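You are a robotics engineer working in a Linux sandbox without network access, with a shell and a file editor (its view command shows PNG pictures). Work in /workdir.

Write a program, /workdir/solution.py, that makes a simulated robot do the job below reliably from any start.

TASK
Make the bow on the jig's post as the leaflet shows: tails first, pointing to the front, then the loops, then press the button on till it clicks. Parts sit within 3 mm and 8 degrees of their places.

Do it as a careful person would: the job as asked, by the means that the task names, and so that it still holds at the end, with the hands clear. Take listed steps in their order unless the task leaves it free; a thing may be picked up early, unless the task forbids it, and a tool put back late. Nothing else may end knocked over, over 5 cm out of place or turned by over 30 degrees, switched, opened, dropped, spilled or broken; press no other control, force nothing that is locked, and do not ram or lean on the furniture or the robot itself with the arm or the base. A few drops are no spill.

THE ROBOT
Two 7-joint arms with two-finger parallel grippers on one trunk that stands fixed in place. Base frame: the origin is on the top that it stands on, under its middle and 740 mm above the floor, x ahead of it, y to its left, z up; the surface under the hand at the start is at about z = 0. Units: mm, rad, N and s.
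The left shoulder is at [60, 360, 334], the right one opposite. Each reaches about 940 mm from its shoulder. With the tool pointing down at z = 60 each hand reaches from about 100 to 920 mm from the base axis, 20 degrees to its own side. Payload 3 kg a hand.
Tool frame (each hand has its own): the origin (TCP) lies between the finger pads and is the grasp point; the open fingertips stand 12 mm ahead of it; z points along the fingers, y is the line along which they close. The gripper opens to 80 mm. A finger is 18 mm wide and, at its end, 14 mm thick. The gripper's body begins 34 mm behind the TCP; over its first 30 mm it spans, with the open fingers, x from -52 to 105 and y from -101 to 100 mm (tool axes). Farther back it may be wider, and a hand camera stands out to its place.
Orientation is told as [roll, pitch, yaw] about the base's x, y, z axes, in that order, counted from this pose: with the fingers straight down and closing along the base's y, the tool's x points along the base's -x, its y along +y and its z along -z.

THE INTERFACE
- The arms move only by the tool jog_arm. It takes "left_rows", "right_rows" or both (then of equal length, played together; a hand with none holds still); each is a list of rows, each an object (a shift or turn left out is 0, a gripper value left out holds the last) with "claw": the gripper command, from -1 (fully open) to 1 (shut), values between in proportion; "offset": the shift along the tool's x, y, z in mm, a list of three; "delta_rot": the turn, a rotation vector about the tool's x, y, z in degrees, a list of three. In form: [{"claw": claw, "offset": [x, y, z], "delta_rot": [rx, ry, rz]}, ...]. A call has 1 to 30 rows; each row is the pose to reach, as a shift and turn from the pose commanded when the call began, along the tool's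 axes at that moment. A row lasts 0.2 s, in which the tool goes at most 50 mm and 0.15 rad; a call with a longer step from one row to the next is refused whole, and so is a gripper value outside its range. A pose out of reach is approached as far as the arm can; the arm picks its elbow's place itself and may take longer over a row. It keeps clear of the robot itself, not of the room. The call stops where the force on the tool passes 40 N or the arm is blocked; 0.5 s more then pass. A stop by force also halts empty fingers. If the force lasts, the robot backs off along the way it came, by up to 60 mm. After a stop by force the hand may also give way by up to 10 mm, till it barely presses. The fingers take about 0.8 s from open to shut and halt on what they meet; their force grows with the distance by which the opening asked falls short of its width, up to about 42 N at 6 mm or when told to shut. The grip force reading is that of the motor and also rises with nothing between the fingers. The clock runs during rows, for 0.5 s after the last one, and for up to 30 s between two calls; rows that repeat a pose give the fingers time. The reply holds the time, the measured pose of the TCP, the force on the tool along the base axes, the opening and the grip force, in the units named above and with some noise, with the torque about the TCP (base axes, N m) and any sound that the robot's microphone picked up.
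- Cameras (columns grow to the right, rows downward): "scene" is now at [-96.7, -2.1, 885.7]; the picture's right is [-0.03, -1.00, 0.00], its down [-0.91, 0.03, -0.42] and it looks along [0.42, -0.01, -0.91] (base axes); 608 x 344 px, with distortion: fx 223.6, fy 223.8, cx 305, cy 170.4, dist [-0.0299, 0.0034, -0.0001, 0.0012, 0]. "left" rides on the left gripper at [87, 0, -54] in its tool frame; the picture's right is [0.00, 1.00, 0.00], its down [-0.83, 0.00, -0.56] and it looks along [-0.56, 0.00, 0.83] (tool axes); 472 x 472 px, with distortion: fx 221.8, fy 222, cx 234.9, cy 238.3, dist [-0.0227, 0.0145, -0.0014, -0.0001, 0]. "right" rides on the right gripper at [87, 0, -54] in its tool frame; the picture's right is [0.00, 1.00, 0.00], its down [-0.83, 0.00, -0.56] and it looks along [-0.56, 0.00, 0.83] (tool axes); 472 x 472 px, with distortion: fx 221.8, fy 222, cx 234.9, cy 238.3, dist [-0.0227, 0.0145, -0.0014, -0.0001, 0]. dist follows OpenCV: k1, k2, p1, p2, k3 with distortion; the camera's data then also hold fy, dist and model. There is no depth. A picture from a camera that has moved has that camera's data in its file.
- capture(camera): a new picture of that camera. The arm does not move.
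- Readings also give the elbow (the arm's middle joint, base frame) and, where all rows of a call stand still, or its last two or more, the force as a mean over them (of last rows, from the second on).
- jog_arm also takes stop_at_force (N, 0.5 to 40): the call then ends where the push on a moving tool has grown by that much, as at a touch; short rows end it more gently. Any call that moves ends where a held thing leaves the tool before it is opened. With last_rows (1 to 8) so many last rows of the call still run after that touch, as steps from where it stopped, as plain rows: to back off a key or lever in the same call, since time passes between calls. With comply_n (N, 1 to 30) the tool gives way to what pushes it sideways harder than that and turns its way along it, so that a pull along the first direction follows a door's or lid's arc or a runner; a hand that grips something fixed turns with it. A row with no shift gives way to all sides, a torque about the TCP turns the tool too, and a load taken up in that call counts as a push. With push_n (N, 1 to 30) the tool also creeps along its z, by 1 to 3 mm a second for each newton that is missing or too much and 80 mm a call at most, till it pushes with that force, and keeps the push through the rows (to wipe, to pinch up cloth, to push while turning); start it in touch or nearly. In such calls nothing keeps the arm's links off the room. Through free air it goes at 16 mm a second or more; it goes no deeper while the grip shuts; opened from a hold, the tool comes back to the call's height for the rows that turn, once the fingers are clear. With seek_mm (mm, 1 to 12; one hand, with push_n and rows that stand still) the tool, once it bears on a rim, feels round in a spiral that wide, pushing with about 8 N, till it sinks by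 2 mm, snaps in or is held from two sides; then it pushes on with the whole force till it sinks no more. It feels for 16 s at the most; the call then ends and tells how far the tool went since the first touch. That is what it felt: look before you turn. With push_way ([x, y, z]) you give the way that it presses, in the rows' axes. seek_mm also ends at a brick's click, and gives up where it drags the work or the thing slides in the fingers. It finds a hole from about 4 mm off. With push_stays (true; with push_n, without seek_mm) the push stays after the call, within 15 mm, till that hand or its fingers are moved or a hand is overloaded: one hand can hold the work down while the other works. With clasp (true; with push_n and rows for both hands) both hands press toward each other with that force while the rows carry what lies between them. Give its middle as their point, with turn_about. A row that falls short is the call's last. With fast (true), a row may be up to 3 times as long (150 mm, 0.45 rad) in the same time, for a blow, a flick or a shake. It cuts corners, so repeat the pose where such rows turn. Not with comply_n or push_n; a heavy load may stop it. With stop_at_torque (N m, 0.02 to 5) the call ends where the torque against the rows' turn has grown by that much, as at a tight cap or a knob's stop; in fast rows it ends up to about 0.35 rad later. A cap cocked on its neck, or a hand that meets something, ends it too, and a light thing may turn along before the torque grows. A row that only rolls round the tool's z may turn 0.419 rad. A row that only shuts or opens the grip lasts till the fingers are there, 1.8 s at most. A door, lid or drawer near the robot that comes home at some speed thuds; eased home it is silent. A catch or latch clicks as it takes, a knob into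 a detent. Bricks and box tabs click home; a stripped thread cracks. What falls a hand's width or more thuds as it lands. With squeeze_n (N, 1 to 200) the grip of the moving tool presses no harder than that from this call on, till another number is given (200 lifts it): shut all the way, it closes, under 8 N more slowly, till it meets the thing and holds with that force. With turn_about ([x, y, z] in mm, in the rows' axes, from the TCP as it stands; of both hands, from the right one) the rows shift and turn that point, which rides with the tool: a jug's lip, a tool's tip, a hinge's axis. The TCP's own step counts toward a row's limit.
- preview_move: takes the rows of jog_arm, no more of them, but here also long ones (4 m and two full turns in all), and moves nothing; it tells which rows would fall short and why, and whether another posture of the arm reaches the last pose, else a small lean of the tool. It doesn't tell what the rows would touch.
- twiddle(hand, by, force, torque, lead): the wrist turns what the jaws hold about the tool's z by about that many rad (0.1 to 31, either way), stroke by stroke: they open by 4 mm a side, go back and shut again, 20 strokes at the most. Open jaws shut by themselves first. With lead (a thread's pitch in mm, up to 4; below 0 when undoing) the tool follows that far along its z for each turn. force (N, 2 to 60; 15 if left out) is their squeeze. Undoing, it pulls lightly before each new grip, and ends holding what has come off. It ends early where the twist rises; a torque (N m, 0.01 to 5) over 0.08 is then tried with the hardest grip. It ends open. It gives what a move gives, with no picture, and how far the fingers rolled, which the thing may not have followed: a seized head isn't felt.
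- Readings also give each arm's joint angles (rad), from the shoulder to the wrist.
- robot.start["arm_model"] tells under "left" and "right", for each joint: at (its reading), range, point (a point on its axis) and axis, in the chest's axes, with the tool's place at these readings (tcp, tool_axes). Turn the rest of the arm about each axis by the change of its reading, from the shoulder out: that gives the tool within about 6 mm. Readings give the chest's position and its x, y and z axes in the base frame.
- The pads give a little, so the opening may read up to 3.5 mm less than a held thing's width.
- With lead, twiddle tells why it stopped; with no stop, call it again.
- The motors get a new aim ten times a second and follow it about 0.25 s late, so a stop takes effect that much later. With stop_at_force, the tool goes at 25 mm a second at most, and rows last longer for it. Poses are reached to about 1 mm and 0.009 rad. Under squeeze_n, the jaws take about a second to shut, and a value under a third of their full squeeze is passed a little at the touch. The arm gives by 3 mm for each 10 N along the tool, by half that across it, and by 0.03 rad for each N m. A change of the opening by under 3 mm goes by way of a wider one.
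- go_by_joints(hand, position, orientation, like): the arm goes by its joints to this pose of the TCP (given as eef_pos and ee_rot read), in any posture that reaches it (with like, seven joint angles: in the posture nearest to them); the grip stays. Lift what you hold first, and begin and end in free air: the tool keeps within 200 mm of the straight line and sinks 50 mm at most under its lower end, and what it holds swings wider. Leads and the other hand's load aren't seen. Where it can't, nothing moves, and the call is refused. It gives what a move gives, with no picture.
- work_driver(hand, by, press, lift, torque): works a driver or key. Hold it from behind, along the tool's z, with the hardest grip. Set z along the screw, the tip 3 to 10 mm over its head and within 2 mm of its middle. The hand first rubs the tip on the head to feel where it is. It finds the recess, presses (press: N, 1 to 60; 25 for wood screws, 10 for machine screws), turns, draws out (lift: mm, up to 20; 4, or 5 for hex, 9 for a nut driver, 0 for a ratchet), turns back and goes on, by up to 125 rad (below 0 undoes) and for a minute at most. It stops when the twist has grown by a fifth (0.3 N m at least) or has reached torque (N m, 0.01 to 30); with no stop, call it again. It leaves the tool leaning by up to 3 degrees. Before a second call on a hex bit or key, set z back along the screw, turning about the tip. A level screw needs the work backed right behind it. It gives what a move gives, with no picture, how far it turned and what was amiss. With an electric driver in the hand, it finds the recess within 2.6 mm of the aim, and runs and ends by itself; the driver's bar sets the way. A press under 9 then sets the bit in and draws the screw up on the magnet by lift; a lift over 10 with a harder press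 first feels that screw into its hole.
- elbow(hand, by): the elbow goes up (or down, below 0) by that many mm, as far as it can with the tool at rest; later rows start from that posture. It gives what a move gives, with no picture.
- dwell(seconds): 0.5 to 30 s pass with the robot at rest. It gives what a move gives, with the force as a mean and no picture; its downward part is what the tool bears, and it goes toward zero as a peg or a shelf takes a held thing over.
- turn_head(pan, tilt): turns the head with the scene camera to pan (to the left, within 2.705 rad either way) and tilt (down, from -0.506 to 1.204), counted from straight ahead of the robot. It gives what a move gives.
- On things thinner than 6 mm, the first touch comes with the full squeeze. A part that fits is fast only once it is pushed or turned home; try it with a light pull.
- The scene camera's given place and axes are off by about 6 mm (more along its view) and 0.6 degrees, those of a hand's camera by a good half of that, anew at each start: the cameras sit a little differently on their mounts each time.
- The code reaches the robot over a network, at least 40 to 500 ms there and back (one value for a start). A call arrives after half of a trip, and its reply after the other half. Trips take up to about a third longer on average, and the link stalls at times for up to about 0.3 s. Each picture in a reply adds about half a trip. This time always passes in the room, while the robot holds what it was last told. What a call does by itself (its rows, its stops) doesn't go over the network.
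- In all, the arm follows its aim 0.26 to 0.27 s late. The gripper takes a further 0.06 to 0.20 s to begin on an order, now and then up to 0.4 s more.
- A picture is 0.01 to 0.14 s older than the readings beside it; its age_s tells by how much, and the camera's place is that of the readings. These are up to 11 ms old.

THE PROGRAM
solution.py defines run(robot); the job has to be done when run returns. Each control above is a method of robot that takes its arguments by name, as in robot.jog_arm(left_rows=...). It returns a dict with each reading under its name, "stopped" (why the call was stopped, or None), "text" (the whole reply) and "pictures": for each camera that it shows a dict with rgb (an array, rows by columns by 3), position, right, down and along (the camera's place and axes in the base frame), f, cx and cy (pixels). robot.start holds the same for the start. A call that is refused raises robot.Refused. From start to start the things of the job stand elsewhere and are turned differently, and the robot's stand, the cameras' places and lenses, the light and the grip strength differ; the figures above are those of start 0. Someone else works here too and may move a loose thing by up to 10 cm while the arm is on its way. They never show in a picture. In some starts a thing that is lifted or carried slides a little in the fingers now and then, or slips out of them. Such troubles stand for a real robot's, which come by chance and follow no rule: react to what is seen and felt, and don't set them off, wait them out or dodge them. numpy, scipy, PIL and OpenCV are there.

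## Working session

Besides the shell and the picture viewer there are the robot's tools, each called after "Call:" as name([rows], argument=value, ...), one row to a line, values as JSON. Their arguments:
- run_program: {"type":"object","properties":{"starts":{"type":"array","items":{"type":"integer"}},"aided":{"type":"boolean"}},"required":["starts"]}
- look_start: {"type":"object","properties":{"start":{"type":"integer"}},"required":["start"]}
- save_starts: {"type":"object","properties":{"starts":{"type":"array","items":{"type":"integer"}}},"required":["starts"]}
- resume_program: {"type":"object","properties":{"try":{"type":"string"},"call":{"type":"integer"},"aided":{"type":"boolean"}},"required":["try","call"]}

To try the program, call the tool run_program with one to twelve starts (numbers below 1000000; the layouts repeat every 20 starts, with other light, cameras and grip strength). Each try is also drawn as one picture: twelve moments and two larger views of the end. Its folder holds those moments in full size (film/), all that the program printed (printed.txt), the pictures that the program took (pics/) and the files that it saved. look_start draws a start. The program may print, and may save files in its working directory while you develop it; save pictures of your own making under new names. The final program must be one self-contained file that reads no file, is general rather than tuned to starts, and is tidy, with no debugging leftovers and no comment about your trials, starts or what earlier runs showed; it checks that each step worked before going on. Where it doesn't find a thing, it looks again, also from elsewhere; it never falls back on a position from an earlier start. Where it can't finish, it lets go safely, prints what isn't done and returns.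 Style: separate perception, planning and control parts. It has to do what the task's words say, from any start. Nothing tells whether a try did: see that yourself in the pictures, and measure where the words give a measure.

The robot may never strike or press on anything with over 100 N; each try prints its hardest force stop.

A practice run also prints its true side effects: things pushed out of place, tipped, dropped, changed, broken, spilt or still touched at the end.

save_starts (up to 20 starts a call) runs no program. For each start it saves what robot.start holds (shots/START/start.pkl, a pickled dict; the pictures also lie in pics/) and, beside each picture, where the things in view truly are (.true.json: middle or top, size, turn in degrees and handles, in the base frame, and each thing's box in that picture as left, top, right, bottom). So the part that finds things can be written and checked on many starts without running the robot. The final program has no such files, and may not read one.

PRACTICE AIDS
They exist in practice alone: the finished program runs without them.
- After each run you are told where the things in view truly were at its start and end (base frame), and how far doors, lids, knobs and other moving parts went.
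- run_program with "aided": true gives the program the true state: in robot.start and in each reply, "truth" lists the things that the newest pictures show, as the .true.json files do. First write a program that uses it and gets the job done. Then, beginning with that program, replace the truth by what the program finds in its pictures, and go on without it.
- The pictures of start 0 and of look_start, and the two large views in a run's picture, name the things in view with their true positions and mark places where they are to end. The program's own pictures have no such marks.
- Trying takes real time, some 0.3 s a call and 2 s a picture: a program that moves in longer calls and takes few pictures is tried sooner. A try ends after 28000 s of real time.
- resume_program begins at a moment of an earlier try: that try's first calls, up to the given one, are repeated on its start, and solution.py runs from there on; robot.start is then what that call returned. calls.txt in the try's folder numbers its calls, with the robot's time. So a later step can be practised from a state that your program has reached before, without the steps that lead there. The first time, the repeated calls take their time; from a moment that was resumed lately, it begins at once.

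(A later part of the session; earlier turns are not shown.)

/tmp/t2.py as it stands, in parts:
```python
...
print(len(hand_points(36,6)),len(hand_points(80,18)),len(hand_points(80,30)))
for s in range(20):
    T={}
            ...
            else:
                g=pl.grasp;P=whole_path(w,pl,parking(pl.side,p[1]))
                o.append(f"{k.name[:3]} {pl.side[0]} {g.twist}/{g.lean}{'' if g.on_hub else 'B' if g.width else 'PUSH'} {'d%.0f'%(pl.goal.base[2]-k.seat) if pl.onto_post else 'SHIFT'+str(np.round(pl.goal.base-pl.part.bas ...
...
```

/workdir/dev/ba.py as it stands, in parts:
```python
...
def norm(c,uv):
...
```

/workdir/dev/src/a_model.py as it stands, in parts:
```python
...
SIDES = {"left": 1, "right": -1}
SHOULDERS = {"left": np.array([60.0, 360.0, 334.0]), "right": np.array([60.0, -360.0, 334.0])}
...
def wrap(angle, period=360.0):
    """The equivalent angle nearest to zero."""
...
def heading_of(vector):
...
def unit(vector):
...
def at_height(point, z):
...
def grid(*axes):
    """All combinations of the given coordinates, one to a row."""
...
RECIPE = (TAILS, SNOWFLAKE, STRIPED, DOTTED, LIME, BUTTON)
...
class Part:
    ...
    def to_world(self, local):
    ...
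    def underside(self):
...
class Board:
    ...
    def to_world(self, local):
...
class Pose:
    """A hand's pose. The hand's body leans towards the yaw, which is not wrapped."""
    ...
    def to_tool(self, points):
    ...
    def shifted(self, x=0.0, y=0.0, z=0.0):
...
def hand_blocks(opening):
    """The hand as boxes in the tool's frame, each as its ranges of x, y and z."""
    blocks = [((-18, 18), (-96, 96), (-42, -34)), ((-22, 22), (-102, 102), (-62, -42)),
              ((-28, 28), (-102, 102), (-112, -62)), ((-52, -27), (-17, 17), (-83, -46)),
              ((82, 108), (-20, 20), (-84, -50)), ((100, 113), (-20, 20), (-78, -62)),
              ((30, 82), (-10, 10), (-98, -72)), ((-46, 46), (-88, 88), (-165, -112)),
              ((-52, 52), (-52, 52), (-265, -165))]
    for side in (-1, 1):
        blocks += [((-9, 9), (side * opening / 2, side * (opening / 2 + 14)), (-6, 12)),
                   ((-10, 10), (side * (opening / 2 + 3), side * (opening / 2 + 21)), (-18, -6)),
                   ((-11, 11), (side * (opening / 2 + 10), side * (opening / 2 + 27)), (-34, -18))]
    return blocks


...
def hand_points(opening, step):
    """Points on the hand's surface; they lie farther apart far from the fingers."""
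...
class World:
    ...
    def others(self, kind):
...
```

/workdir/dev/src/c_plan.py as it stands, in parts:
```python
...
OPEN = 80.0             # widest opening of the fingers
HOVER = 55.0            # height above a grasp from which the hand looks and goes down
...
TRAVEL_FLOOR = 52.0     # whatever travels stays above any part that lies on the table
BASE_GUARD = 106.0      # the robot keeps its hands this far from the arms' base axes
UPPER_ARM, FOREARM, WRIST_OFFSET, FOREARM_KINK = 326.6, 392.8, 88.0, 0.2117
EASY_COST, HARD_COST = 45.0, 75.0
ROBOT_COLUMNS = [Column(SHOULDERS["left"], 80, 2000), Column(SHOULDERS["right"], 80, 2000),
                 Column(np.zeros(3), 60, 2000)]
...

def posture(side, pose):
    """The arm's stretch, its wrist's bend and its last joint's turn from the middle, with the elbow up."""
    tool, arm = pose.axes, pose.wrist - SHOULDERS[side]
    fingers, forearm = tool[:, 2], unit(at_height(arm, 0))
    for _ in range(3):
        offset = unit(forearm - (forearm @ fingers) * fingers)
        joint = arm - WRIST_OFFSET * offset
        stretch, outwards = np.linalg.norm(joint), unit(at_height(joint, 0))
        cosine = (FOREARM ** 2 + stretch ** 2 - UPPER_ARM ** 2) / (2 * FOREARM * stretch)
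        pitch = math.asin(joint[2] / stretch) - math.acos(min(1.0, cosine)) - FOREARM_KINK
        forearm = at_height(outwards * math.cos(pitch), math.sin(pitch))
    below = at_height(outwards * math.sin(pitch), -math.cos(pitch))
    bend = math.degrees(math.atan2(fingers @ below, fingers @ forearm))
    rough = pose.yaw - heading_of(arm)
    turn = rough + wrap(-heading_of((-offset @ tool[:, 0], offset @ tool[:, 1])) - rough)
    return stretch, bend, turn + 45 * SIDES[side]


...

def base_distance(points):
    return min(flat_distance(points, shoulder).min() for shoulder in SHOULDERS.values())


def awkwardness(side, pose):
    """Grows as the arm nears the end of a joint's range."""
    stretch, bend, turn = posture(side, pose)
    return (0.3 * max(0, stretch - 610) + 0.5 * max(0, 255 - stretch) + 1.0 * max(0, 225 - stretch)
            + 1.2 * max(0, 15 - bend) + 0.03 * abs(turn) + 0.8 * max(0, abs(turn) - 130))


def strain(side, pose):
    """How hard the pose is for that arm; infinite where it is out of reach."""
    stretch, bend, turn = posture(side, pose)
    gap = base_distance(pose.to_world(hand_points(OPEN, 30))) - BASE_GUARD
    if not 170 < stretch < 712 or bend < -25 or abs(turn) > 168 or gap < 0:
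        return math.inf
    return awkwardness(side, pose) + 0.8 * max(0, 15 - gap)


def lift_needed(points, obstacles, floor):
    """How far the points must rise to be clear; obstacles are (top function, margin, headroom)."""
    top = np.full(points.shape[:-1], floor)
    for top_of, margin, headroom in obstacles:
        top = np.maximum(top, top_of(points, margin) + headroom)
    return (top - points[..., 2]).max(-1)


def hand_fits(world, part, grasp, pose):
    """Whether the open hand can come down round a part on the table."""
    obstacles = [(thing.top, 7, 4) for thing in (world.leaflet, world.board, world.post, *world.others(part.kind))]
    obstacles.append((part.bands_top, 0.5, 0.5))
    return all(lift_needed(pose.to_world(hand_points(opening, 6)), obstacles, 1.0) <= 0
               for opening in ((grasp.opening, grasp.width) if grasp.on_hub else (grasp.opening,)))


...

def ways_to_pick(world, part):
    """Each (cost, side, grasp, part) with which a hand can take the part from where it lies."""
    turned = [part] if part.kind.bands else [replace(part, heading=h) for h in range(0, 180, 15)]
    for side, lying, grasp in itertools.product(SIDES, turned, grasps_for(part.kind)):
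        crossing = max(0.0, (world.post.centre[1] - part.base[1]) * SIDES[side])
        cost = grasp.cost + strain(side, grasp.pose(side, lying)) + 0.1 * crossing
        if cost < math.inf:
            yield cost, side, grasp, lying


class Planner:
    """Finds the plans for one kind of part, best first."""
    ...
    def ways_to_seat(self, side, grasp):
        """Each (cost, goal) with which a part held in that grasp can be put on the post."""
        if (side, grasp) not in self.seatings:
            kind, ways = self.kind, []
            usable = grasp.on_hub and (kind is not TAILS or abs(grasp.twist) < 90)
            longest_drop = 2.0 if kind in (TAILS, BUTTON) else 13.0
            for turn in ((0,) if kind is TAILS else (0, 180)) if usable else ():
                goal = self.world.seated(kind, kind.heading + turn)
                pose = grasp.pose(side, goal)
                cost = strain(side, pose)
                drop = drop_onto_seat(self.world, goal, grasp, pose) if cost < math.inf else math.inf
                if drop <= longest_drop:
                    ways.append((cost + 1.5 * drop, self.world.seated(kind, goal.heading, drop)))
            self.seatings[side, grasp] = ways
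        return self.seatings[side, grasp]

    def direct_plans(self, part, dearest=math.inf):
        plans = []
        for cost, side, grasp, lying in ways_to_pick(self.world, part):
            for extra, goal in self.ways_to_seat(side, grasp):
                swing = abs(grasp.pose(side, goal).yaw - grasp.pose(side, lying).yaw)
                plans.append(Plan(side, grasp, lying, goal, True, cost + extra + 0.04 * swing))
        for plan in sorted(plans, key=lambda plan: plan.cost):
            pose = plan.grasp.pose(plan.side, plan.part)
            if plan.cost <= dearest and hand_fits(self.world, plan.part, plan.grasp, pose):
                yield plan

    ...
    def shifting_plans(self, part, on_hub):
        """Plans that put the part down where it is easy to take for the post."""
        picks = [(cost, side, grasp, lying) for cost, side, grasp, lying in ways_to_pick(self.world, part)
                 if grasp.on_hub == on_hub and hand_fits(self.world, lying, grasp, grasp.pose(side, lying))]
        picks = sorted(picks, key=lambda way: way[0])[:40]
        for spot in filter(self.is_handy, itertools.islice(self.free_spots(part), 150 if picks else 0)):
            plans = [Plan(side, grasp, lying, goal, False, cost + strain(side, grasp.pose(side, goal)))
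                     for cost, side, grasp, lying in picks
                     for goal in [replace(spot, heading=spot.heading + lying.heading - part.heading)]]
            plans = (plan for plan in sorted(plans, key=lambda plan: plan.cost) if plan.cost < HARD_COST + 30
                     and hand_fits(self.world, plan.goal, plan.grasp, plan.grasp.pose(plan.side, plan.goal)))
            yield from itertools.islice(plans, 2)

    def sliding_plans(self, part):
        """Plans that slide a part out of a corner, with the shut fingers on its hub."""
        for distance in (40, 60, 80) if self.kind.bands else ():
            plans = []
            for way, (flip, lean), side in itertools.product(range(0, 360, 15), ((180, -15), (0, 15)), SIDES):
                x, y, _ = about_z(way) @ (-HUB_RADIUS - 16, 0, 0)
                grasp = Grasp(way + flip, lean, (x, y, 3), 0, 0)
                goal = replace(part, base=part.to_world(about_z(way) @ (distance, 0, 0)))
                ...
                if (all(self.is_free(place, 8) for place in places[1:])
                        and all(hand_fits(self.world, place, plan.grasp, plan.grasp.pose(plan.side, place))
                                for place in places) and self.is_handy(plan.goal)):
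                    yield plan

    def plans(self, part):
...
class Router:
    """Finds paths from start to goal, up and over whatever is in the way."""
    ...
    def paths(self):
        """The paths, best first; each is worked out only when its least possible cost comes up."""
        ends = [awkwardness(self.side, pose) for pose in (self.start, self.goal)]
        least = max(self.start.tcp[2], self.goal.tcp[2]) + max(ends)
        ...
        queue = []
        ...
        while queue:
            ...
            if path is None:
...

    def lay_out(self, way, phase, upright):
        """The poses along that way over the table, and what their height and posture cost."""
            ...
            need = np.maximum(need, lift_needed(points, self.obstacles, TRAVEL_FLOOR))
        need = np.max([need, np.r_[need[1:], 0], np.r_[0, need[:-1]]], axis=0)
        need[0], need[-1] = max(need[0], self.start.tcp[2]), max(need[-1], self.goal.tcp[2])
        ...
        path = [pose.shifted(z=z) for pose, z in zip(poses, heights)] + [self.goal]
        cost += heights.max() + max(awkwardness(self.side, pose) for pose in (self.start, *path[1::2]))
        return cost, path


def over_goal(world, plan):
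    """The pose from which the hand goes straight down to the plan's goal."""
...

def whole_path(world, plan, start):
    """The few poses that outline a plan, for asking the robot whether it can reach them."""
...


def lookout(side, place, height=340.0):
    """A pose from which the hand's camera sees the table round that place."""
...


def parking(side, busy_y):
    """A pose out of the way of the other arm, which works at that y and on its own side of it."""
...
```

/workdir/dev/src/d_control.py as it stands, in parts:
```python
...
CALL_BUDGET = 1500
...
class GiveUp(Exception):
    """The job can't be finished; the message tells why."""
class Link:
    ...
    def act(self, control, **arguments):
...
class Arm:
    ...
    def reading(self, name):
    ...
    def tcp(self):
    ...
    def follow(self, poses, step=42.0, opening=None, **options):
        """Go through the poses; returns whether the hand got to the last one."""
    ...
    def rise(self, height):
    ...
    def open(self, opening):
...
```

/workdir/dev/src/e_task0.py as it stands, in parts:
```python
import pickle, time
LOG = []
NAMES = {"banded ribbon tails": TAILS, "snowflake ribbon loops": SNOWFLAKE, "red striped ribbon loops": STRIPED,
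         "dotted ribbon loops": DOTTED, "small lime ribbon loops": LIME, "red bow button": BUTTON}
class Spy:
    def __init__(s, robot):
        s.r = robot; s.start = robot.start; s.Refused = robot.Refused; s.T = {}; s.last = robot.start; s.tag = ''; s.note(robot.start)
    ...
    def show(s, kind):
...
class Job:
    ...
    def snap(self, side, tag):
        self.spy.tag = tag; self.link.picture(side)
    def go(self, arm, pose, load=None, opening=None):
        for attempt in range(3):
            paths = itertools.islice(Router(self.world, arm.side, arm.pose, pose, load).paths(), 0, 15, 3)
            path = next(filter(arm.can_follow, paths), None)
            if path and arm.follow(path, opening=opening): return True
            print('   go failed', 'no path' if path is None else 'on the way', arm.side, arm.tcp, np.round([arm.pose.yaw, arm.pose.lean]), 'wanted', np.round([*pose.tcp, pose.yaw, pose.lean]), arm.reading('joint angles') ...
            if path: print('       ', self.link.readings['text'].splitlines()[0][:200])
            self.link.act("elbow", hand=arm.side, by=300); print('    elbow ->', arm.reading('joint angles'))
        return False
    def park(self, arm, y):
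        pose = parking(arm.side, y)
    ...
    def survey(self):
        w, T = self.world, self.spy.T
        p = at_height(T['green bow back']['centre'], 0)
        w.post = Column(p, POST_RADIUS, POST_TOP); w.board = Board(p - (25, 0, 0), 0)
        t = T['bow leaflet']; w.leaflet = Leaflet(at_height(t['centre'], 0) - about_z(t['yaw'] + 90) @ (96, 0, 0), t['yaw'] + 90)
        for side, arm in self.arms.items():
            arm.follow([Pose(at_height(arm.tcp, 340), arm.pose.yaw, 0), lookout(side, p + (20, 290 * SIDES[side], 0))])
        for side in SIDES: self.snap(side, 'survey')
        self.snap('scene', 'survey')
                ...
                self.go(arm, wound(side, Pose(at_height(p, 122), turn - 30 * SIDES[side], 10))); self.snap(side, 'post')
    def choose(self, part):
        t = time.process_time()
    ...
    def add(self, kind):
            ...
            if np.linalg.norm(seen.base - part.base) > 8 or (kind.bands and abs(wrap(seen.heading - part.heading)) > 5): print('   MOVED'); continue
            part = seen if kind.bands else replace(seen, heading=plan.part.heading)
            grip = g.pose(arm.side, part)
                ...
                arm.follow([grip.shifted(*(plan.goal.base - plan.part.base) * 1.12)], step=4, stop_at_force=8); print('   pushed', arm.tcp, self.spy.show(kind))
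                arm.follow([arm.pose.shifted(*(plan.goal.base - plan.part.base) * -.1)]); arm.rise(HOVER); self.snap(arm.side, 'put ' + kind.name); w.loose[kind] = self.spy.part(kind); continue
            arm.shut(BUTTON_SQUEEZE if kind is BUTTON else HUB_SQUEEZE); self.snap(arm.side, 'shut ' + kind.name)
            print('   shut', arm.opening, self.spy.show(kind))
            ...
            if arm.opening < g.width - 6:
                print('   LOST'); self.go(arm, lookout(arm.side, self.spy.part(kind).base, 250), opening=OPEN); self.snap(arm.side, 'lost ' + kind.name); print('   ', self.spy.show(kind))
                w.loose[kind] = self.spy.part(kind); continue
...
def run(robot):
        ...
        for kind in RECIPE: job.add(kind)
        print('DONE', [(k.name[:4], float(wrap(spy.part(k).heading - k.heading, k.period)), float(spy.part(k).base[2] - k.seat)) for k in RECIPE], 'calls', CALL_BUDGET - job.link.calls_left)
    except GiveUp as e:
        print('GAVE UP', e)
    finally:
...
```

View /workdir/runs/020_start24/film.png

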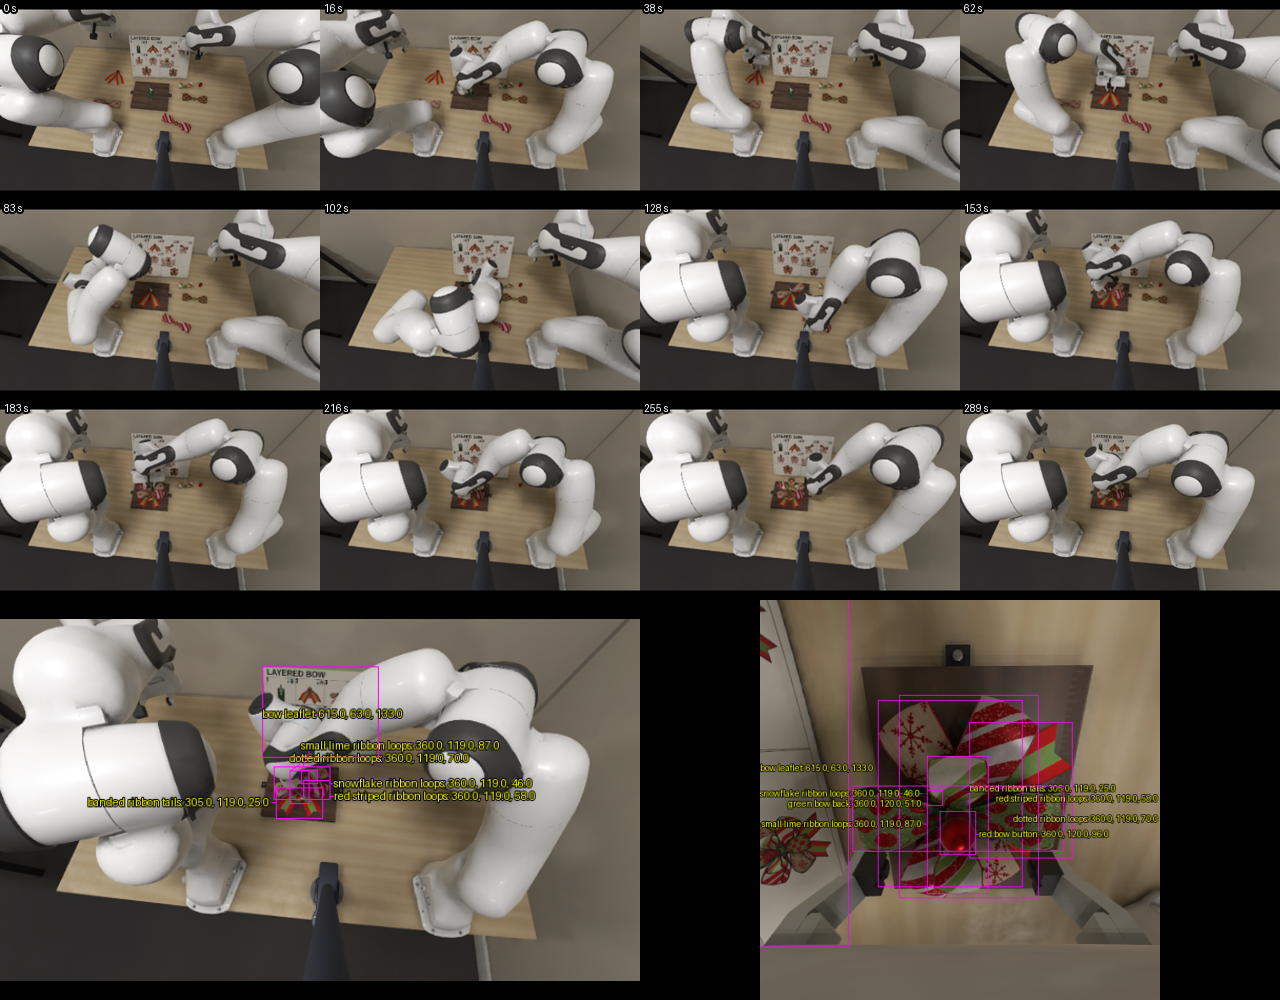

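```bash
cd /workdir/dev/src; python - <<'EOF'
s=open('c_plan.py').read()
old=s[s.index('def posture('):s.index('def base_distance(')]
new='''class Posture:
    """How an arm stands when its hand is in that pose and its elbow is up."""

    def __init__(self, side, pose):
        tool, arm = pose.axes, pose.wrist - SHOULDERS[side]
        self.fingers, self.forearm = tool[:, 2], unit(at_height(arm, 0))
        for _ in range(3):
            self.offset = unit(self.forearm - (self.forearm @ self.fingers) * self.fingers)
            joint = arm - WRIST_OFFSET * self.offset
            self.stretch, outwards = math.hypot(*joint), unit(at_height(joint, 0))
            cosine = (FOREARM ** 2 + self.stretch ** 2 - UPPER_ARM ** 2) / (2 * FOREARM * self.stretch)
            pitch = math.asin(joint[2] / self.stretch) - math.acos(min(1.0, cosine)) - FOREARM_KINK
            self.forearm = at_height(outwards * math.cos(pitch), math.sin(pitch))
        below = at_height(outwards * math.sin(pitch), -math.cos(pitch))
        self.joint = SHOULDERS[side] + joint
        self.bend = math.degrees(math.atan2(self.fingers @ below, self.fingers @ self.forearm))
        rough = pose.yaw - heading_of(arm)
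        exact = -heading_of((-self.offset @ tool[:, 0], self.offset @ tool[:, 1]))
        self.turn = rough + wrap(exact - rough) + 45 * SIDES[side]

    @property
    def awkwardness(self):
        """Grows as the arm nears the end of a joint's range."""
        stretch, turn = self.stretch, abs(self.turn)
        return (0.3 * max(0, stretch - 610) + 0.5 * max(0, 255 - stretch) + 1.0 * max(0, 225 - stretch)
                + 1.2 * max(0, 15 - self.bend) + 0.03 * turn + 0.8 * max(0, turn - 130))

    @property
    def points(self):
        """Points on the wrist's housing and the forearm, which may bulge to either side."""
        sideways = np.cross(self.fingers, self.offset)
        centres = self.joint + FOREARM_BALLS @ np.array([sideways, -self.forearm])
        return (centres[:, None] + 56 * BALL).reshape(-1, 3)


def wound(side, pose):
    """The same pose, with the yaw that the wrist reaches without passing its stop."""
    turn = Posture(side, pose).turn
    return replace(pose, yaw=pose.yaw + wrap(turn) - turn)


'''
s=s.replace(old,new)
old=s[s.index('def awkwardness(side'):s.index('def lift_needed(')]
new='''def strain(side, pose):
    """How hard the pose is for that arm; infinite where it is out of reach."""
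    posture = Posture(side, pose)
    if not 170 < posture.stretch < 712 or posture.bend < -25 or abs(posture.turn) > 168:
        return math.inf
    gap = base_distance(pose.to_world(hand_points(OPEN, 30))) - BASE_GUARD
    return posture.awkwardness + 0.8 * max(0, 15 - gap) if gap > 0 else math.inf


'''
s=s.replace(old,new)
s=s.replace('''EASY_COST, HARD_COST = 45.0, 75.0
''','''FOREARM_BALLS = np.vstack([grid([-76, -25, 25, 76], [0]), grid([-62, 62], [70, 140]), grid([-30, 30], [210])])
BALL = np.array([unit(way) for way in grid(*[(-1, 0, 1)] * 3) if way.any() and way[2] < 1])
EASY_COST, HARD_COST = 45.0, 75.0
''')
old=s[s.index('def hand_fits('):s.index('def ways_to_pick(')]
new='''def arm_fits(world, side, pose):
    """Whether the wrist and the hand's body keep well clear of the leaflet and the bow."""
    hand = hand_points(OPEN, 18)
    points = np.vstack([Posture(side, pose).points, pose.to_world(hand[hand[:, 2] < -100])])
    obstacles = [(thing.top, 14, 8) for thing in (world.leaflet, world.post, *world.stacked.values())]
    return lift_needed(points, obstacles, 45.0) <= 0


def hand_fits(world, side, grasp, part):
    """Whether the open hand can come down round a part that lies loose."""
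    pose = grasp.pose(side, part)
    obstacles = [(thing.top, 7, 4) for thing in (world.leaflet, world.board, world.post, *world.others(part.kind))]
    obstacles.append((part.bands_top, 0.5, 0.5))
    return arm_fits(world, side, pose) and all(
        lift_needed(pose.to_world(hand_points(opening, 6)), obstacles, 1.0) <= 0
        for opening in ((grasp.opening, grasp.width) if grasp.on_hub else (grasp.opening,)))


def drop_onto_seat(world, side, grasp, goal):
    """How far above its seat the hand has to let the part go."""
    pose = grasp.pose(side, goal)
    if not arm_fits(world, side, pose):
        return math.inf
    obstacles = [(world.post.top, 2.5, 2), (world.leaflet.top, 7, 4)]
    obstacles += [(other.top, 0.5, 0) for other in world.stacked.values() if other.kind is not goal.kind]
    return max(0.0, lift_needed(pose.to_world(hand_points(grasp.release, 6)), obstacles, 0.0))


'''
s=s.replace(old,new)
s=s.replace('''                pose = grasp.pose(side, goal)
                cost = strain(side, pose)
                drop = drop_onto_seat(self.world, goal, grasp, pose) if''','''                cost = strain(side, grasp.pose(side, goal))
                drop = drop_onto_seat(self.world, side, grasp, goal) if''')
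s=s.replace('''            pose = plan.grasp.pose(plan.side, plan.part)
            if plan.cost <= dearest and hand_fits(self.world, plan.part, plan.grasp, pose):''','''            if plan.cost <= dearest and hand_fits(self.world, plan.side, plan.grasp, plan.part):''')
s=s.replace("hand_fits(self.world, lying, grasp, grasp.pose(side, lying))","hand_fits(self.world, side, grasp, lying)")
s=s.replace("hand_fits(self.world, plan.goal, plan.grasp, plan.grasp.pose(plan.side, plan.goal))","hand_fits(self.world, plan.side, plan.grasp, plan.goal)")
s=s.replace('''hand_fits(self.world, place, plan.grasp, plan.grasp.pose(plan.side, place))
                                for place in places) and self''','''hand_fits(self.world, plan.side, plan.grasp, place) for place in places)
                        and self''')
s=s.replace("ends = [awkwardness(self.side, pose) for","ends = [Posture(self.side, pose).awkwardness for")
s=s.replace('''        need = np.max([need, np.r_[need[1:], 0]''','''        height = max(self.start.tcp[2], self.goal.tcp[2])
        points = np.array([Posture(self.side, pose.shifted(z=height)).points - (0, 0, height) for pose in poses])
        need = np.maximum(need, lift_needed(points, self.obstacles, TRAVEL_FLOOR))
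        need = np.max([need, np.r_[need[1:], 0]''')
s=s.replace("max(awkwardness(self.side, pose) for pose in (self.start, *path[1::2]))","max(Posture(self.side, pose).awkwardness for pose in (self.start, *path[1::2]))")
old=s[s.index('def whole_path('):s.index('def lookout(')]
new='''def errands(world, plan):
    """Ways to carry out a plan from the pose over the part, for asking whether the arm can."""
    grip = plan.grasp.pose(plan.side, plan.part)
    hover, over = grip.shifted(z=HOVER), over_goal(world, plan)
    for carry in Router(world, plan.side, hover, over, grip.to_tool(plan.part.underside())).choices():
        yield [hover, grip, hover, *carry, plan.grasp.pose(plan.side, plan.goal)]


'''
s=s.replace(old,new)
s=s.replace('''    def lay_out(self''','''    def choices(self):
        """A few good paths that differ from each other."""
        return itertools.islice(self.paths(), 0, 15, 3)

    def lay_out(self''')
open('c_plan.py','w').write(s)
s=open('a_model.py').read()
s=s.replace('''((-46, 46), (-88, 88), (-165, -112)),
              ((-52, 52), (-52, 52), (-265, -165))]''','''((-28, 28), (-104, 104), (-160, -112)),
              ((-52, 52), (-52, 52), (-285, -112))]''')
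open('a_model.py','w').write(s)

s=open('e_task0.py').read()
s=s.replace('''LOG = []''','''LOG = []
import builtins
OUT = open('trace.txt', 'w')
def print(*a): builtins.print(*a, file=OUT, flush=True)
def say(*a): builtins.print(*a); print(*a)''')
old=s[s.index('    def go(self'):s.index('    def park(self')]
new='''    def go(self, arm, pose, load=None, opening=None):
        for attempt in range(3):
            path = next(filter(arm.can_follow, Router(self.world, arm.side, arm.pose, pose, load).choices()), None)
            if path and arm.follow(path, opening=opening): return True
            if load is not None and arm.opening < 12 or 'left the tool' in str(self.link.readings['stopped']): return False
            print('   go failed', 'no path' if path is None else 'on the way', arm.side, arm.tcp, np.round([arm.pose.yaw, arm.pose.lean]), 'wanted', np.round([*pose.tcp, pose.yaw, pose.lean]), arm.reading('joint angles'))
            self.link.act("elbow", hand=arm.side, by=300); print('    elbow ->', arm.reading('joint angles'))
            if path is None and attempt: break
        return False
'''
s=s.replace(old,new)
s=s.replace('''        w, T = self.world, self.spy.T
''','''        w, T = self.world, self.spy.T
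        for side, arm in self.arms.items():
            arm.follow([Pose(at_height(arm.tcp, 340), arm.pose.yaw, 0)])
        for side, arm in self.arms.items():
            arm.follow([parking(side, 200 * SIDES[side])])
        self.snap('scene', 'clear')
''')
old=s[s.index('    def choose(self'):s.index('            part = seen if')]
new='''    def approach(self, kind, tried):
        w = self.world; part = w.loose[kind]; t = time.process_time()
        for plan in Planner(w, kind).plans(part):
            arm = self.arms[plan.side]; other = self.arms['left' if plan.side == 'right' else 'right']
            g = plan.grasp; hover = g.pose(arm.side, plan.part).shifted(z=HOVER)
            if (plan.side, g, plan.onto_post) in tried: continue
            ys = (w.post.centre[1], part.base[1])
            self.park(other, min(ys) if plan.side == 'left' else max(ys))
            print(f'   plan {plan.side} twist {g.twist} lean {g.lean} anchor {np.round(g.anchor)} post {plan.onto_post} goal {np.round(plan.goal.base,1)} {plan.goal.heading:.0f} cost {plan.cost:.0f} cpu {time.process_time()-t:.1f}')
            if not self.go(arm, hover, opening=OPEN): tried.add((plan.side, g, plan.onto_post)); continue
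            self.snap(arm.side, 'hover ' + kind.name)
            seen = w.loose[kind] = self.spy.part(kind)
            if np.linalg.norm(seen.base - part.base) > 8 or (kind.bands and abs(wrap(seen.heading - part.heading)) > 5): print('   MOVED'); return None
            if not g.width or any(map(arm.can_follow, errands(w, plan))): return plan
        raise GiveUp('no plan')
    def add(self, kind):
        w = self.world; tried = set()
        for attempt in range(8):
            part = w.loose[kind]; print(kind.name, np.round(part.base), part.heading)
            plan = self.approach(kind, tried)
            if plan is None: continue
            arm = self.arms[plan.side]; g = plan.grasp; seen = w.loose[kind]
'''
s=s.replace(old,new)
s=s.replace('''                w.loose[kind] = self.spy.part(kind); continue
            if not ok: raise GiveUp('carry failed')''','''                say('SLIP', kind.name[:5], 'at', np.round(at), '->', self.spy.show(kind))
                self.go(arm, wound(arm.side, Pose(at_height(self.spy.part(kind).base, 190), 50 * SIDES[arm.side] * -1, 20))); self.snap(arm.side, 'lost2 ' + kind.name)
                w.loose[kind] = self.spy.part(kind)
                if [self.spy.T[n]['tilt'] for n, k in NAMES.items() if k is kind][0] > 25: raise GiveUp('fallen over')
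                if w.loose[kind].base[2] > 0: raise GiveUp('askew')
                continue
            if not ok: raise GiveUp('carry failed')''')
s=s.replace("                print('   LOST'); self.go","                at = arm.tcp; print('   LOST'); self.go")
s=s.replace("            arm.rise(HOVER)\n            ok = self.go(arm, aim().shifted(z=lift), load)","            arm.rise(HOVER)\n            ok = arm.opening > g.width - 6 and self.go(arm, aim().shifted(z=lift), load)")
s=s.replace("print('DONE', [(k.name[:4], float(wrap(spy.part(k).heading - k.heading, k.period)), float(spy.part(k).base[2] - k.seat)) for k in RECIPE], 'calls', CALL_BUDGET - job.link.calls_left)","say('DONE', [int(wrap(spy.part(k).heading - k.heading, k.period)) for k in RECIPE[:5]])")
s=s.replace("print('GAVE UP', e)","say('GAVE UP', e)")
open('e_task0.py','w').write(s)
s=open('../plantest.py').read()
s=s.replace("P=whole_path(w,pl,parking(pl.side,p[1]))","P=next(errands(w,pl))").replace("for s in range(20):","for s in map(int,sys.argv[1:]):").replace("P[13:]","P")
open('../plantest.py','w').write(s)
EOF
cat a_model.py c_plan.py ../plantest.py > /tmp/t2.py; (python /tmp/t2.py 0 1 2 3 4 5 6 7 8 9 > /tmp/o1 &  python /tmp/t2.py 10 11 12 13 14 15 16 17 18 19 > /tmp/o2; wait); cat /tmp/o1 /tmp/o2 | sed -E 's/ z[0-9]+ t[0-9.+]+//g; s/ d0//g'; cat a_model.py c_plan.py d_control.py e_task0.py > ../../solution.py
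```

```text
3934 634 278
0 tai l 190/30 SHIFT[0. 0.]-90.0 c47 | sno l 0/45B SHIFT[ 40. -40.]-30.0 c60 | str r 170/30 c25 | dot r 180/25 c8 | lim r 180/25 c3 | but r 0/15 c1
1 tai l 180/30 SHIFT[-40.   0.]-90.0 c43 | str r 180/18 c14 | dot r 180/25 c13 | lim r 180/-12 c23 | but r 0/-15 c12
2 tai l 0/-12 SHIFT[0. 0.]30.0 c34 | str r 180/18 c13 | dot r 180/25 c13 | lim l 0/25 c29 | but r 0/-15 c11
3 tai l 180/18 SHIFT[0. 0.]60.0 c59 | sno l 180/45B SHIFT[80.  0.]0.0 c58 | str r 180/30 c22 | dot r 180/25 c6 | lim r 180/25 c2 | but r 0/15 c3
4 tai l 10/30 SHIFT[-40.   0.]0.0 c13 | sno l -10/30 d7 c35 | str r 180/25 c3 | dot r 190/25 c12 | lim r 190/25 c7 | but r 0/15 c1
5 tai l 0/40 c4 | sno l -20/30 d7 c55 | str r 0/25 c3 | dot r 180/25 c6 | lim r 180/10 c10 | but r 0/15 c1
6 tai r 10/35 c69 | sno l 160/30 d7 c42 | str r 180/25 c3 | dot r 170/25 c11 | lim r 0/25 c2 | but r 180/30 c15
7 tai l 170/30 SHIFT[ 0. 40.]30.0 c81 | sno l 160/30 d7 c49 | str r 0/25 c4 | dot r 180/25 c7 | lim r -10/25 c13 | but r 0/15 c1
8 tai l 0/30 SHIFT[0. 0.]30.0 c8 | sno l 180/30 d7 c28 | str r 180/45B SHIFT[-40. 160.]0.0 c63 | dot r 180/30 c11 | lim r 180/30 c5 | but r 0/15 c2
9 tai l 0/40 c4 | sno l 160/30 d7 c40 | str r 180/25 c3 | dot r 160/25 c15 | lim r 170/25 c8 | but r 0/0 c6
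3934 634 278
10 tai l 0/40 c3 | sno l 0/45B SHIFT[80.  0.]0.0 c59 | str r 180/25 c4 | dot r 180/25 c7 | lim r 180/25 c2 | but r 0/15 c2
11 tai l 0/40 c5 | sno l 180/30 d7 c20 | str r 180/18 c15 | dot r 180/25 c14 | lim r 450/-15PUSH SHIFT[-40.   1.]0.0 c10 | but r 0/-15 c13
12 tai r 180/25 SHIFT[-40.   0.]30.0 c59 | sno l 180/45B SHIFT[80.  0.]0.0 c61 | str r 160/30 c31 | dot r 180/30 c12 | lim r 180/25 c2 | but r 0/15 c1
13 tai l 10/30 SHIFT[0. 0.]60.0 c13 | str r 180/18 c13 | dot r 180/25 c13 | lim r 180/-12 c24 | but r 0/-15 c14
14 tai l 10/35 c24 | sno l 0/30 d7 c16 | str r 160/30 c24 | dot r 10/30 c15 | lim r 180/18 c7 | but r 0/15 c1
15 tai l 180/45 SHIFT[0. 0.]-30.0 c6 | sno l 0/30 d7 c18 | str r 20/30 c35 | dot r 170/30 c19 | lim r 0/30 c12 | but r 0/15 c1
16 tai l 0/25 SHIFT[0. 0.]90.0 c10 | sno l 180/18 d12 c31 | str r 0/25 c9 | dot r 0/25 c8 | lim r 0/45B SHIFT[-40.   0.]0.0 c58 | but r 0/15 c4
17 tai l 0/25 SHIFT[0. 0.]30.0 c11 | sno l 0/30 d7 c27 | str r 180/30 c7 | dot r 180/25 c7 | lim r 180/25 c2 | but r 0/15 c3
18 tai l 10/35 c10 | str r 180/18 c15 | dot r 180/25 c14 | lim l 0/25 c25 | but r 0/-15 c11
19 tai l 0/25 SHIFT[0. 0.]30.0 c9 | sno l 180/30 d7 c20 | str r 180/25 c4 | dot r 180/25 c6 | lim l 450/-15PUSH SHIFT[-40.   6.]0.0 c7 | but r 0/15 c2
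```

Call:
run_program(starts=[30,31,32,33,34,35,36,37,38,39,43,47], aided=true)

```text
start 30: the program ran to its end; ended at 222 s after 165 calls; force stops 0; side effects: none; picture: runs/021_start30/film.png
truly, at the start (base frame, mm): banded ribbon tails middle [461.0, 483.0, 6.0], turned -101.0 degrees; snowflake ribbon loops middle [212.0, 430.0, 15.0], turned -63.0 degrees; red striped ribbon loops middle [212.0, -182.0, 15.0], turned -95.0 degrees; dotted ribbon loops middle [306.0, -195.0, 15.0], turned -82.0 degrees; small lime ribbon loops middle [470.0, -163.0, 20.0], turned -104.0 degrees; red bow button middle [390.0, -275.0, 17.0], turned -68.0 degrees; bow leaflet middle [642.0, 108.0, 133.0], turned -92.0 degrees; green bow back middle [360.0, 120.0, 51.0], turned -90.0 degrees
truly, at the end (base frame, mm): banded ribbon tails middle [305.0, 120.0, 25.0], turned -90.0 degrees; snowflake ribbon loops middle [360.0, 120.0, 46.0], turned -56.0 degrees; red striped ribbon loops middle [360.0, 120.0, 58.0], turned -126.0 degrees; dotted ribbon loops middle [360.0, 120.0, 70.0], turned 179.0 degrees; small lime ribbon loops middle [360.0, 121.0, 87.0], turned -90.0 degrees; red bow button middle [360.0, 120.0, 96.0], turned -52.0 degrees; green bow back middle [360.0, 120.0, 51.0], turned -90.0 degrees; bow leaflet middle [642.0, 108.0, 133.0], turned -92.0 degrees
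DONE [0, 4, -6, -1, 0]

start 31: the program ran to its end; ended at 335 s after 228 calls; force stops 1, the hardest at 40 N; side effects: none; picture: runs/021_start31/film.png
truly, at the start (base frame, mm): banded ribbon tails middle [454.0, 638.0, 6.0], turned -37.0 degrees; snowflake ribbon loops middle [195.0, 572.0, 15.0], turned -106.0 degrees; red striped ribbon loops middle [211.0, 51.0, 15.0], turned -107.0 degrees; dotted ribbon loops middle [338.0, -11.0, 15.0], turned -112.0 degrees; small lime ribbon loops middle [438.0, 99.0, 20.0], turned -91.0 degrees; red bow button middle [443.0, 1.0, 17.0], turned 0.0 degrees; green bow back middle [360.0, 320.0, 51.0], turned -90.0 degrees; bow leaflet middle [625.0, 287.0, 133.0], turned -97.0 degrees
truly, at the end (base frame, mm): banded ribbon tails middle [305.0, 320.0, 25.0], turned -90.0 degrees; snowflake ribbon loops middle [360.0, 320.0, 46.0], turned 120.0 degrees; red striped ribbon loops middle [360.0, 320.0, 58.0], turned 59.0 degrees; dotted ribbon loops middle [360.0, 320.0, 70.0], turned -4.0 degrees; small lime ribbon loops middle [360.0, 320.0, 87.0], turned -92.0 degrees; red bow button middle [360.0, 320.0, 96.0], turned -28.0 degrees; green bow back middle [360.0, 320.0, 51.0], turned -90.0 degrees; bow leaflet middle [625.0, 287.0, 133.0], turned -97.0 degrees
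SLIP snowf at [238. 509.  73.] -> [199. 567.   0.] h -108.0 tilt 0 z [0.0, 30.0]
DONE [0, 0, -1, -4, -2]

start 32: the program ran to its end; ended at 324 s after 280 calls; force stops 0; side effects: none; picture: runs/021_start32/film.png
truly, at the start (base frame, mm): banded ribbon tails middle [433.0, 280.0, 6.0], turned -82.0 degrees; snowflake ribbon loops middle [219.0, 340.0, 15.0], turned -100.0 degrees; red striped ribbon loops middle [213.0, -260.0, 15.0], turned -81.0 degrees; dotted ribbon loops middle [327.0, -291.0, 15.0], turned -86.0 degrees; small lime ribbon loops middle [457.0, -230.0, 20.0], turned -97.0 degrees; red bow button middle [529.0, -329.0, 17.0], turned -67.0 degrees; bow leaflet middle [640.0, 38.0, 133.0], turned -87.0 degrees; green bow back middle [360.0, 20.0, 51.0], turned -90.0 degrees
truly, at the end (base frame, mm): banded ribbon tails middle [304.0, 20.0, 25.0], turned -90.0 degrees; snowflake ribbon loops middle [359.0, 20.0, 46.0], turned 120.0 degrees; red striped ribbon loops middle [359.0, 20.0, 58.0], turned -120.0 degrees; dotted ribbon loops middle [359.0, 20.0, 70.0], turned 180.0 degrees; small lime ribbon loops middle [359.0, 20.0, 87.0], turned -89.0 degrees; red bow button middle [360.0, 20.0, 96.0], turned -67.0 degrees; green bow back middle [360.0, 20.0, 51.0], turned -90.0 degrees; bow leaflet middle [640.0, 38.0, 133.0], turned -87.0 degrees
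DONE [0, 0, 0, 0, 1]

start 33: the program ran to its end; ended at 313 s after 183 calls; force stops 1, the hardest at 40 N; side effects: none; picture: runs/021_start33/film.png
truly, at the start (base frame, mm): banded ribbon tails middle [437.0, 629.0, 6.0], turned -103.0 degrees; snowflake ribbon loops middle [176.0, 590.0, 15.0], turned -128.0 degrees; red striped ribbon loops middle [195.0, 42.0, 15.0], turned -67.0 degrees; dotted ribbon loops middle [335.0, 33.0, 15.0], turned -90.0 degrees; small lime ribbon loops middle [469.0, 73.0, 20.0], turned -79.0 degrees; red bow button middle [445.0, -92.0, 17.0], turned 139.0 degrees; green bow back middle [360.0, 320.0, 51.0], turned -90.0 degrees; bow leaflet middle [652.0, 357.0, 133.0], turned -94.0 degrees
truly, at the end (base frame, mm): banded ribbon tails middle [304.0, 321.0, 25.0], turned -90.0 degrees; snowflake ribbon loops middle [360.0, 320.0, 46.0], turned 120.0 degrees; red striped ribbon loops middle [359.0, 320.0, 58.0], turned 59.0 degrees; dotted ribbon loops middle [360.0, 320.0, 70.0], turned 1.0 degrees; small lime ribbon loops middle [360.0, 320.0, 87.0], turned -89.0 degrees; red bow button middle [360.0, 320.0, 96.0], turned 109.0 degrees; green bow back middle [360.0, 320.0, 51.0], turned -90.0 degrees; bow leaflet middle [652.0, 357.0, 133.0], turned -94.0 degrees
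DONE [0, 0, -1, 1, 1]

start 34: the program ran to its end; ended at 257 s after 177 calls; force stops 0; side effects: none; picture: runs/021_start34/film.png
truly, at the start (base frame, mm): banded ribbon tails middle [551.0, 268.0, 6.0], turned 136.0 degrees; snowflake ribbon loops middle [348.0, 205.0, 15.0], turned -107.0 degrees; red striped ribbon loops middle [267.0, -375.0, 15.0], turned -99.0 degrees; dotted ribbon loops middle [372.0, -384.0, 15.0], turned -94.0 degrees; small lime ribbon loops middle [472.0, -317.0, 20.0], turned -137.0 degrees; red bow button middle [513.0, -426.0, 17.0], turned 85.0 degrees; bow leaflet middle [648.0, -78.0, 133.0], turned -93.0 degrees; green bow back middle [360.0, -80.0, 51.0], turned -90.0 degrees
truly, at the end (base frame, mm): banded ribbon tails middle [305.0, -79.0, 25.0], turned -91.0 degrees; snowflake ribbon loops middle [360.0, -80.0, 46.0], turned -61.0 degrees; red striped ribbon loops middle [360.0, -80.0, 58.0], turned -121.0 degrees; dotted ribbon loops middle [360.0, -80.0, 70.0], turned -5.0 degrees; small lime ribbon loops middle [360.0, -80.0, 87.0], turned -90.0 degrees; red bow button middle [360.0, -80.0, 96.0], turned 100.0 degrees; green bow back middle [360.0, -80.0, 51.0], turned -90.0 degrees; bow leaflet middle [648.0, -78.0, 133.0], turned -93.0 degrees
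SLIP tails at [443.  89.  72.] -> [469.  146.1   0. ] h 248.0 tilt 0 z [0.0, 12.0]
DONE [-1, -1, -1, -5, 0]

start 35: the program crashed; ended at 10 s after 5 calls; force stops 0; side effects: none; picture: runs/021_start35/film.png
truly, at the start (base frame, mm): banded ribbon tails middle [443.0, 284.0, 6.0], turned 167.0 degrees; snowflake ribbon loops middle [247.0, 270.0, 15.0], turned -55.0 degrees; red striped ribbon loops middle [228.0, -430.0, 15.0], turned -89.0 degrees; dotted ribbon loops middle [316.0, -358.0, 15.0], turned -89.0 degrees; small lime ribbon loops middle [389.0, -335.0, 20.0], turned -77.0 degrees; red bow button middle [551.0, -420.0, 17.0], turned 73.0 degrees; bow leaflet middle [558.0, -48.0, 133.0], turned -94.0 degrees
truly, at the end (base frame, mm): banded ribbon tails middle [443.0, 284.0, 6.0], turned 167.0 degrees; snowflake ribbon loops middle [247.0, 270.0, 15.0], turned -55.0 degrees; red striped ribbon loops middle [228.0, -430.0, 15.0], turned -89.0 degrees; dotted ribbon loops middle [316.0, -358.0, 15.0], turned -89.0 degrees; small lime ribbon loops middle [389.0, -335.0, 20.0], turned -77.0 degrees; red bow button middle [551.0, -420.0, 17.0], turned 73.0 degrees
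Traceback (most recent call last):
  File "solution.py", line 925, in run
    job.survey()
    ~~~~~~~~~~^^
  File "solution.py", line 834, in survey
    p = at_height(T['green bow back']['centre'], 0)
                  ~^^^^^^^^^^^^^^^^^^
KeyError: 'green bow back'

start 36: the program ran to its end; ended at 727 s after 1500 calls; force stops 0; side effects: none; picture: runs/021_start36/film.png
truly, at the start (base frame, mm): banded ribbon tails middle [501.0, 53.0, 6.0], turned -177.0 degrees; snowflake ribbon loops middle [181.0, -79.0, 15.0], turned 69.0 degrees; dotted ribbon loops middle [327.0, -557.0, 15.0], turned -106.0 degrees; small lime ribbon loops middle [438.0, -517.0, 20.0], turned -78.0 degrees; red bow button middle [509.0, -652.0, 17.0], turned -21.0 degrees; bow leaflet middle [602.0, -328.0, 133.0], turned -91.0 degrees; green bow back middle [360.0, -280.0, 51.0], turned -90.0 degrees
truly, at the end (base frame, mm): banded ribbon tails middle [304.0, -280.0, 25.0], turned -90.0 degrees; snowflake ribbon loops middle [359.0, -280.0, 46.0], turned -60.0 degrees; red striped ribbon loops middle [210.0, -599.0, 15.0], turned -101.0 degrees; dotted ribbon loops middle [327.0, -557.0, 15.0], turned -106.0 degrees; small lime ribbon loops middle [438.0, -517.0, 20.0], turned -78.0 degrees; red bow button middle [509.0, -652.0, 17.0], turned -21.0 degrees; green bow back middle [360.0, -280.0, 51.0], turned -90.0 degrees; bow leaflet middle [602.0, -328.0, 133.0], turned -91.0 degrees
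GAVE UP it took too many moves

start 37: the program ran to its end; ended at 262 s after 203 calls; force stops 0; side effects: none; picture: runs/021_start37/film.png
truly, at the start (base frame, mm): banded ribbon tails middle [425.0, 305.0, 6.0], turned -86.0 degrees; snowflake ribbon loops middle [196.0, 219.0, 15.0], turned -103.0 degrees; red striped ribbon loops middle [193.0, -185.0, 15.0], turned -81.0 degrees; dotted ribbon loops middle [319.0, -273.0, 15.0], turned -98.0 degrees; small lime ribbon loops middle [448.0, -236.0, 20.0], turned -88.0 degrees; red bow button middle [410.0, -396.0, 17.0], turned 83.0 degrees; bow leaflet middle [637.0, 17.0, 133.0], turned -86.0 degrees; green bow back middle [360.0, 20.0, 51.0], turned -90.0 degrees
truly, at the end (base frame, mm): banded ribbon tails middle [304.0, 21.0, 25.0], turned -90.0 degrees; snowflake ribbon loops middle [360.0, 20.0, 46.0], turned -64.0 degrees; red striped ribbon loops middle [359.0, 20.0, 58.0], turned -120.0 degrees; dotted ribbon loops middle [359.0, 20.0, 70.0], turned 175.0 degrees; small lime ribbon loops middle [359.0, 20.0, 87.0], turned -90.0 degrees; red bow button middle [360.0, 20.0, 96.0], turned 113.0 degrees; green bow back middle [360.0, 20.0, 51.0], turned -90.0 degrees; bow leaflet middle [637.0, 17.0, 133.0], turned -86.0 degrees
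SLIP tails at [480. 308.  71.] -> [481.2 308.8   0. ] h 24.0 tilt 0 z [0.0, 12.0]
DONE [0, -4, 0, -5, 0]

start 38: the program ran to its end; ended at 248 s after 172 calls; force stops 1, the hardest at 54 N; side effects: none; picture: runs/021_start38/film.png
truly, at the start (base frame, mm): banded ribbon tails middle [457.0, 572.0, 6.0], turned -96.0 degrees; snowflake ribbon loops middle [183.0, 553.0, 15.0], turned -120.0 degrees; red striped ribbon loops middle [194.0, 65.0, 15.0], turned -97.0 degrees; dotted ribbon loops middle [311.0, 51.0, 15.0], turned -104.0 degrees; small lime ribbon loops middle [448.0, 85.0, 20.0], turned -95.0 degrees; red bow button middle [574.0, -39.0, 17.0], turned -122.0 degrees; green bow back middle [360.0, 320.0, 51.0], turned -90.0 degrees; bow leaflet middle [633.0, 245.0, 133.0], turned -86.0 degrees
truly, at the end (base frame, mm): banded ribbon tails middle [304.0, 323.0, 25.0], turned -93.0 degrees; snowflake ribbon loops middle [360.0, 320.0, 46.0], turned 119.0 degrees; red striped ribbon loops middle [360.0, 321.0, 58.0], turned 58.0 degrees; dotted ribbon loops middle [360.0, 321.0, 70.0], turned -1.0 degrees; small lime ribbon loops middle [360.0, 320.0, 87.0], turned -89.0 degrees; red bow button middle [360.0, 320.0, 96.0], turned -121.0 degrees; green bow back middle [360.0, 320.0, 51.0], turned -90.0 degrees; bow leaflet middle [633.0, 245.0, 133.0], turned -86.0 degrees
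DONE [-3, -1, -2, -1, 1]

start 39: the program ran to its end; ended at 308 s after 207 calls; force stops 0; side effects: none; picture: runs/021_start39/film.png
truly, at the start (base frame, mm): banded ribbon tails middle [549.0, 411.0, 6.0], turned -139.0 degrees; snowflake ribbon loops middle [263.0, 423.0, 15.0], turned -127.0 degrees; red striped ribbon loops middle [163.0, -133.0, 15.0], turned -91.0 degrees; dotted ribbon loops middle [300.0, -212.0, 15.0], turned -124.0 degrees; small lime ribbon loops middle [458.0, -162.0, 20.0], turned -98.0 degrees; red bow button middle [416.0, -272.0, 17.0], turned -79.0 degrees; bow leaflet middle [621.0, -6.0, 133.0], turned -97.0 degrees; green bow back middle [360.0, 120.0, 51.0], turned -90.0 degrees
truly, at the end (base frame, mm): banded ribbon tails middle [304.0, 120.0, 25.0], turned -90.0 degrees; snowflake ribbon loops middle [359.0, 120.0, 46.0], turned 120.0 degrees; red striped ribbon loops middle [360.0, 120.0, 58.0], turned -120.0 degrees; dotted ribbon loops middle [360.0, 119.0, 70.0], turned -180.0 degrees; small lime ribbon loops middle [360.0, 120.0, 87.0], turned -89.0 degrees; red bow button middle [360.0, 120.0, 96.0], turned -64.0 degrees; green bow back middle [360.0, 120.0, 51.0], turned -90.0 degrees; bow leaflet middle [621.0, -6.0, 133.0], turned -97.0 degrees
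DONE [0, 0, 0, 0, 1]

start 43: the program crashed; ended at 9 s after 5 calls; force stops 0; side effects: none; picture: runs/021_start43/film.png
truly, at the start (base frame, mm): banded ribbon tails middle [354.0, 328.0, 6.0], turned -88.0 degrees; snowflake ribbon loops middle [200.0, 334.0, 15.0], turned -109.0 degrees; red striped ribbon loops middle [147.0, -199.0, 15.0], turned -67.0 degrees; dotted ribbon loops middle [280.0, -248.0, 15.0], turned -104.0 degrees; small lime ribbon loops middle [402.0, -194.0, 20.0], turned -81.0 degrees; red bow button middle [373.0, -309.0, 17.0], turned 132.0 degrees; bow leaflet middle [583.0, 96.0, 133.0], turned -89.0 degrees
truly, at the end (base frame, mm): banded ribbon tails middle [354.0, 328.0, 6.0], turned -88.0 degrees; snowflake ribbon loops middle [200.0, 334.0, 15.0], turned -109.0 degrees; red striped ribbon loops middle [147.0, -199.0, 15.0], turned -67.0 degrees; dotted ribbon loops middle [280.0, -248.0, 15.0], turned -104.0 degrees; small lime ribbon loops middle [402.0, -194.0, 20.0], turned -81.0 degrees; red bow button middle [373.0, -309.0, 17.0], turned 132.0 degrees
Traceback (most recent call last):
  File "solution.py", line 925, in run
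    job.survey()
    ~~~~~~~~~~^^
  File "solution.py", line 834, in survey
    p = at_height(T['green bow back']['centre'], 0)
                  ~^^^^^^^^^^^^^^^^^^
KeyError: 'green bow back'

start 47: the program ran to its end; ended at 323 s after 233 calls; force stops 0; side effects: none; picture: runs/021_start47/film.png
truly, at the start (base frame, mm): banded ribbon tails middle [435.0, 380.0, 6.0], turned -90.0 degrees; snowflake ribbon loops middle [243.0, 405.0, 15.0], turned -87.0 degrees; red striped ribbon loops middle [135.0, -134.0, 15.0], turned 92.0 degrees; dotted ribbon loops middle [267.0, -193.0, 15.0], turned -102.0 degrees; small lime ribbon loops middle [516.0, -157.0, 20.0], turned -23.0 degrees; red bow button middle [456.0, -240.0, 17.0], turned -83.0 degrees; bow leaflet middle [616.0, 150.0, 133.0], turned -89.0 degrees; green bow back middle [360.0, 120.0, 51.0], turned -90.0 degrees
truly, at the end (base frame, mm): banded ribbon tails middle [304.0, 121.0, 25.0], turned -91.0 degrees; snowflake ribbon loops middle [360.0, 120.0, 46.0], turned 121.0 degrees; red striped ribbon loops middle [360.0, 120.0, 58.0], turned 60.0 degrees; dotted ribbon loops middle [360.0, 120.0, 70.0], turned -180.0 degrees; small lime ribbon loops middle [360.0, 120.0, 87.0], turned 90.0 degrees; red bow button middle [360.0, 120.0, 96.0], turned -83.0 degrees; green bow back middle [360.0, 120.0, 51.0], turned -90.0 degrees; bow leaflet middle [616.0, 150.0, 133.0], turned -89.0 degrees
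DONE [-1, 1, 0, 0, 0]
```

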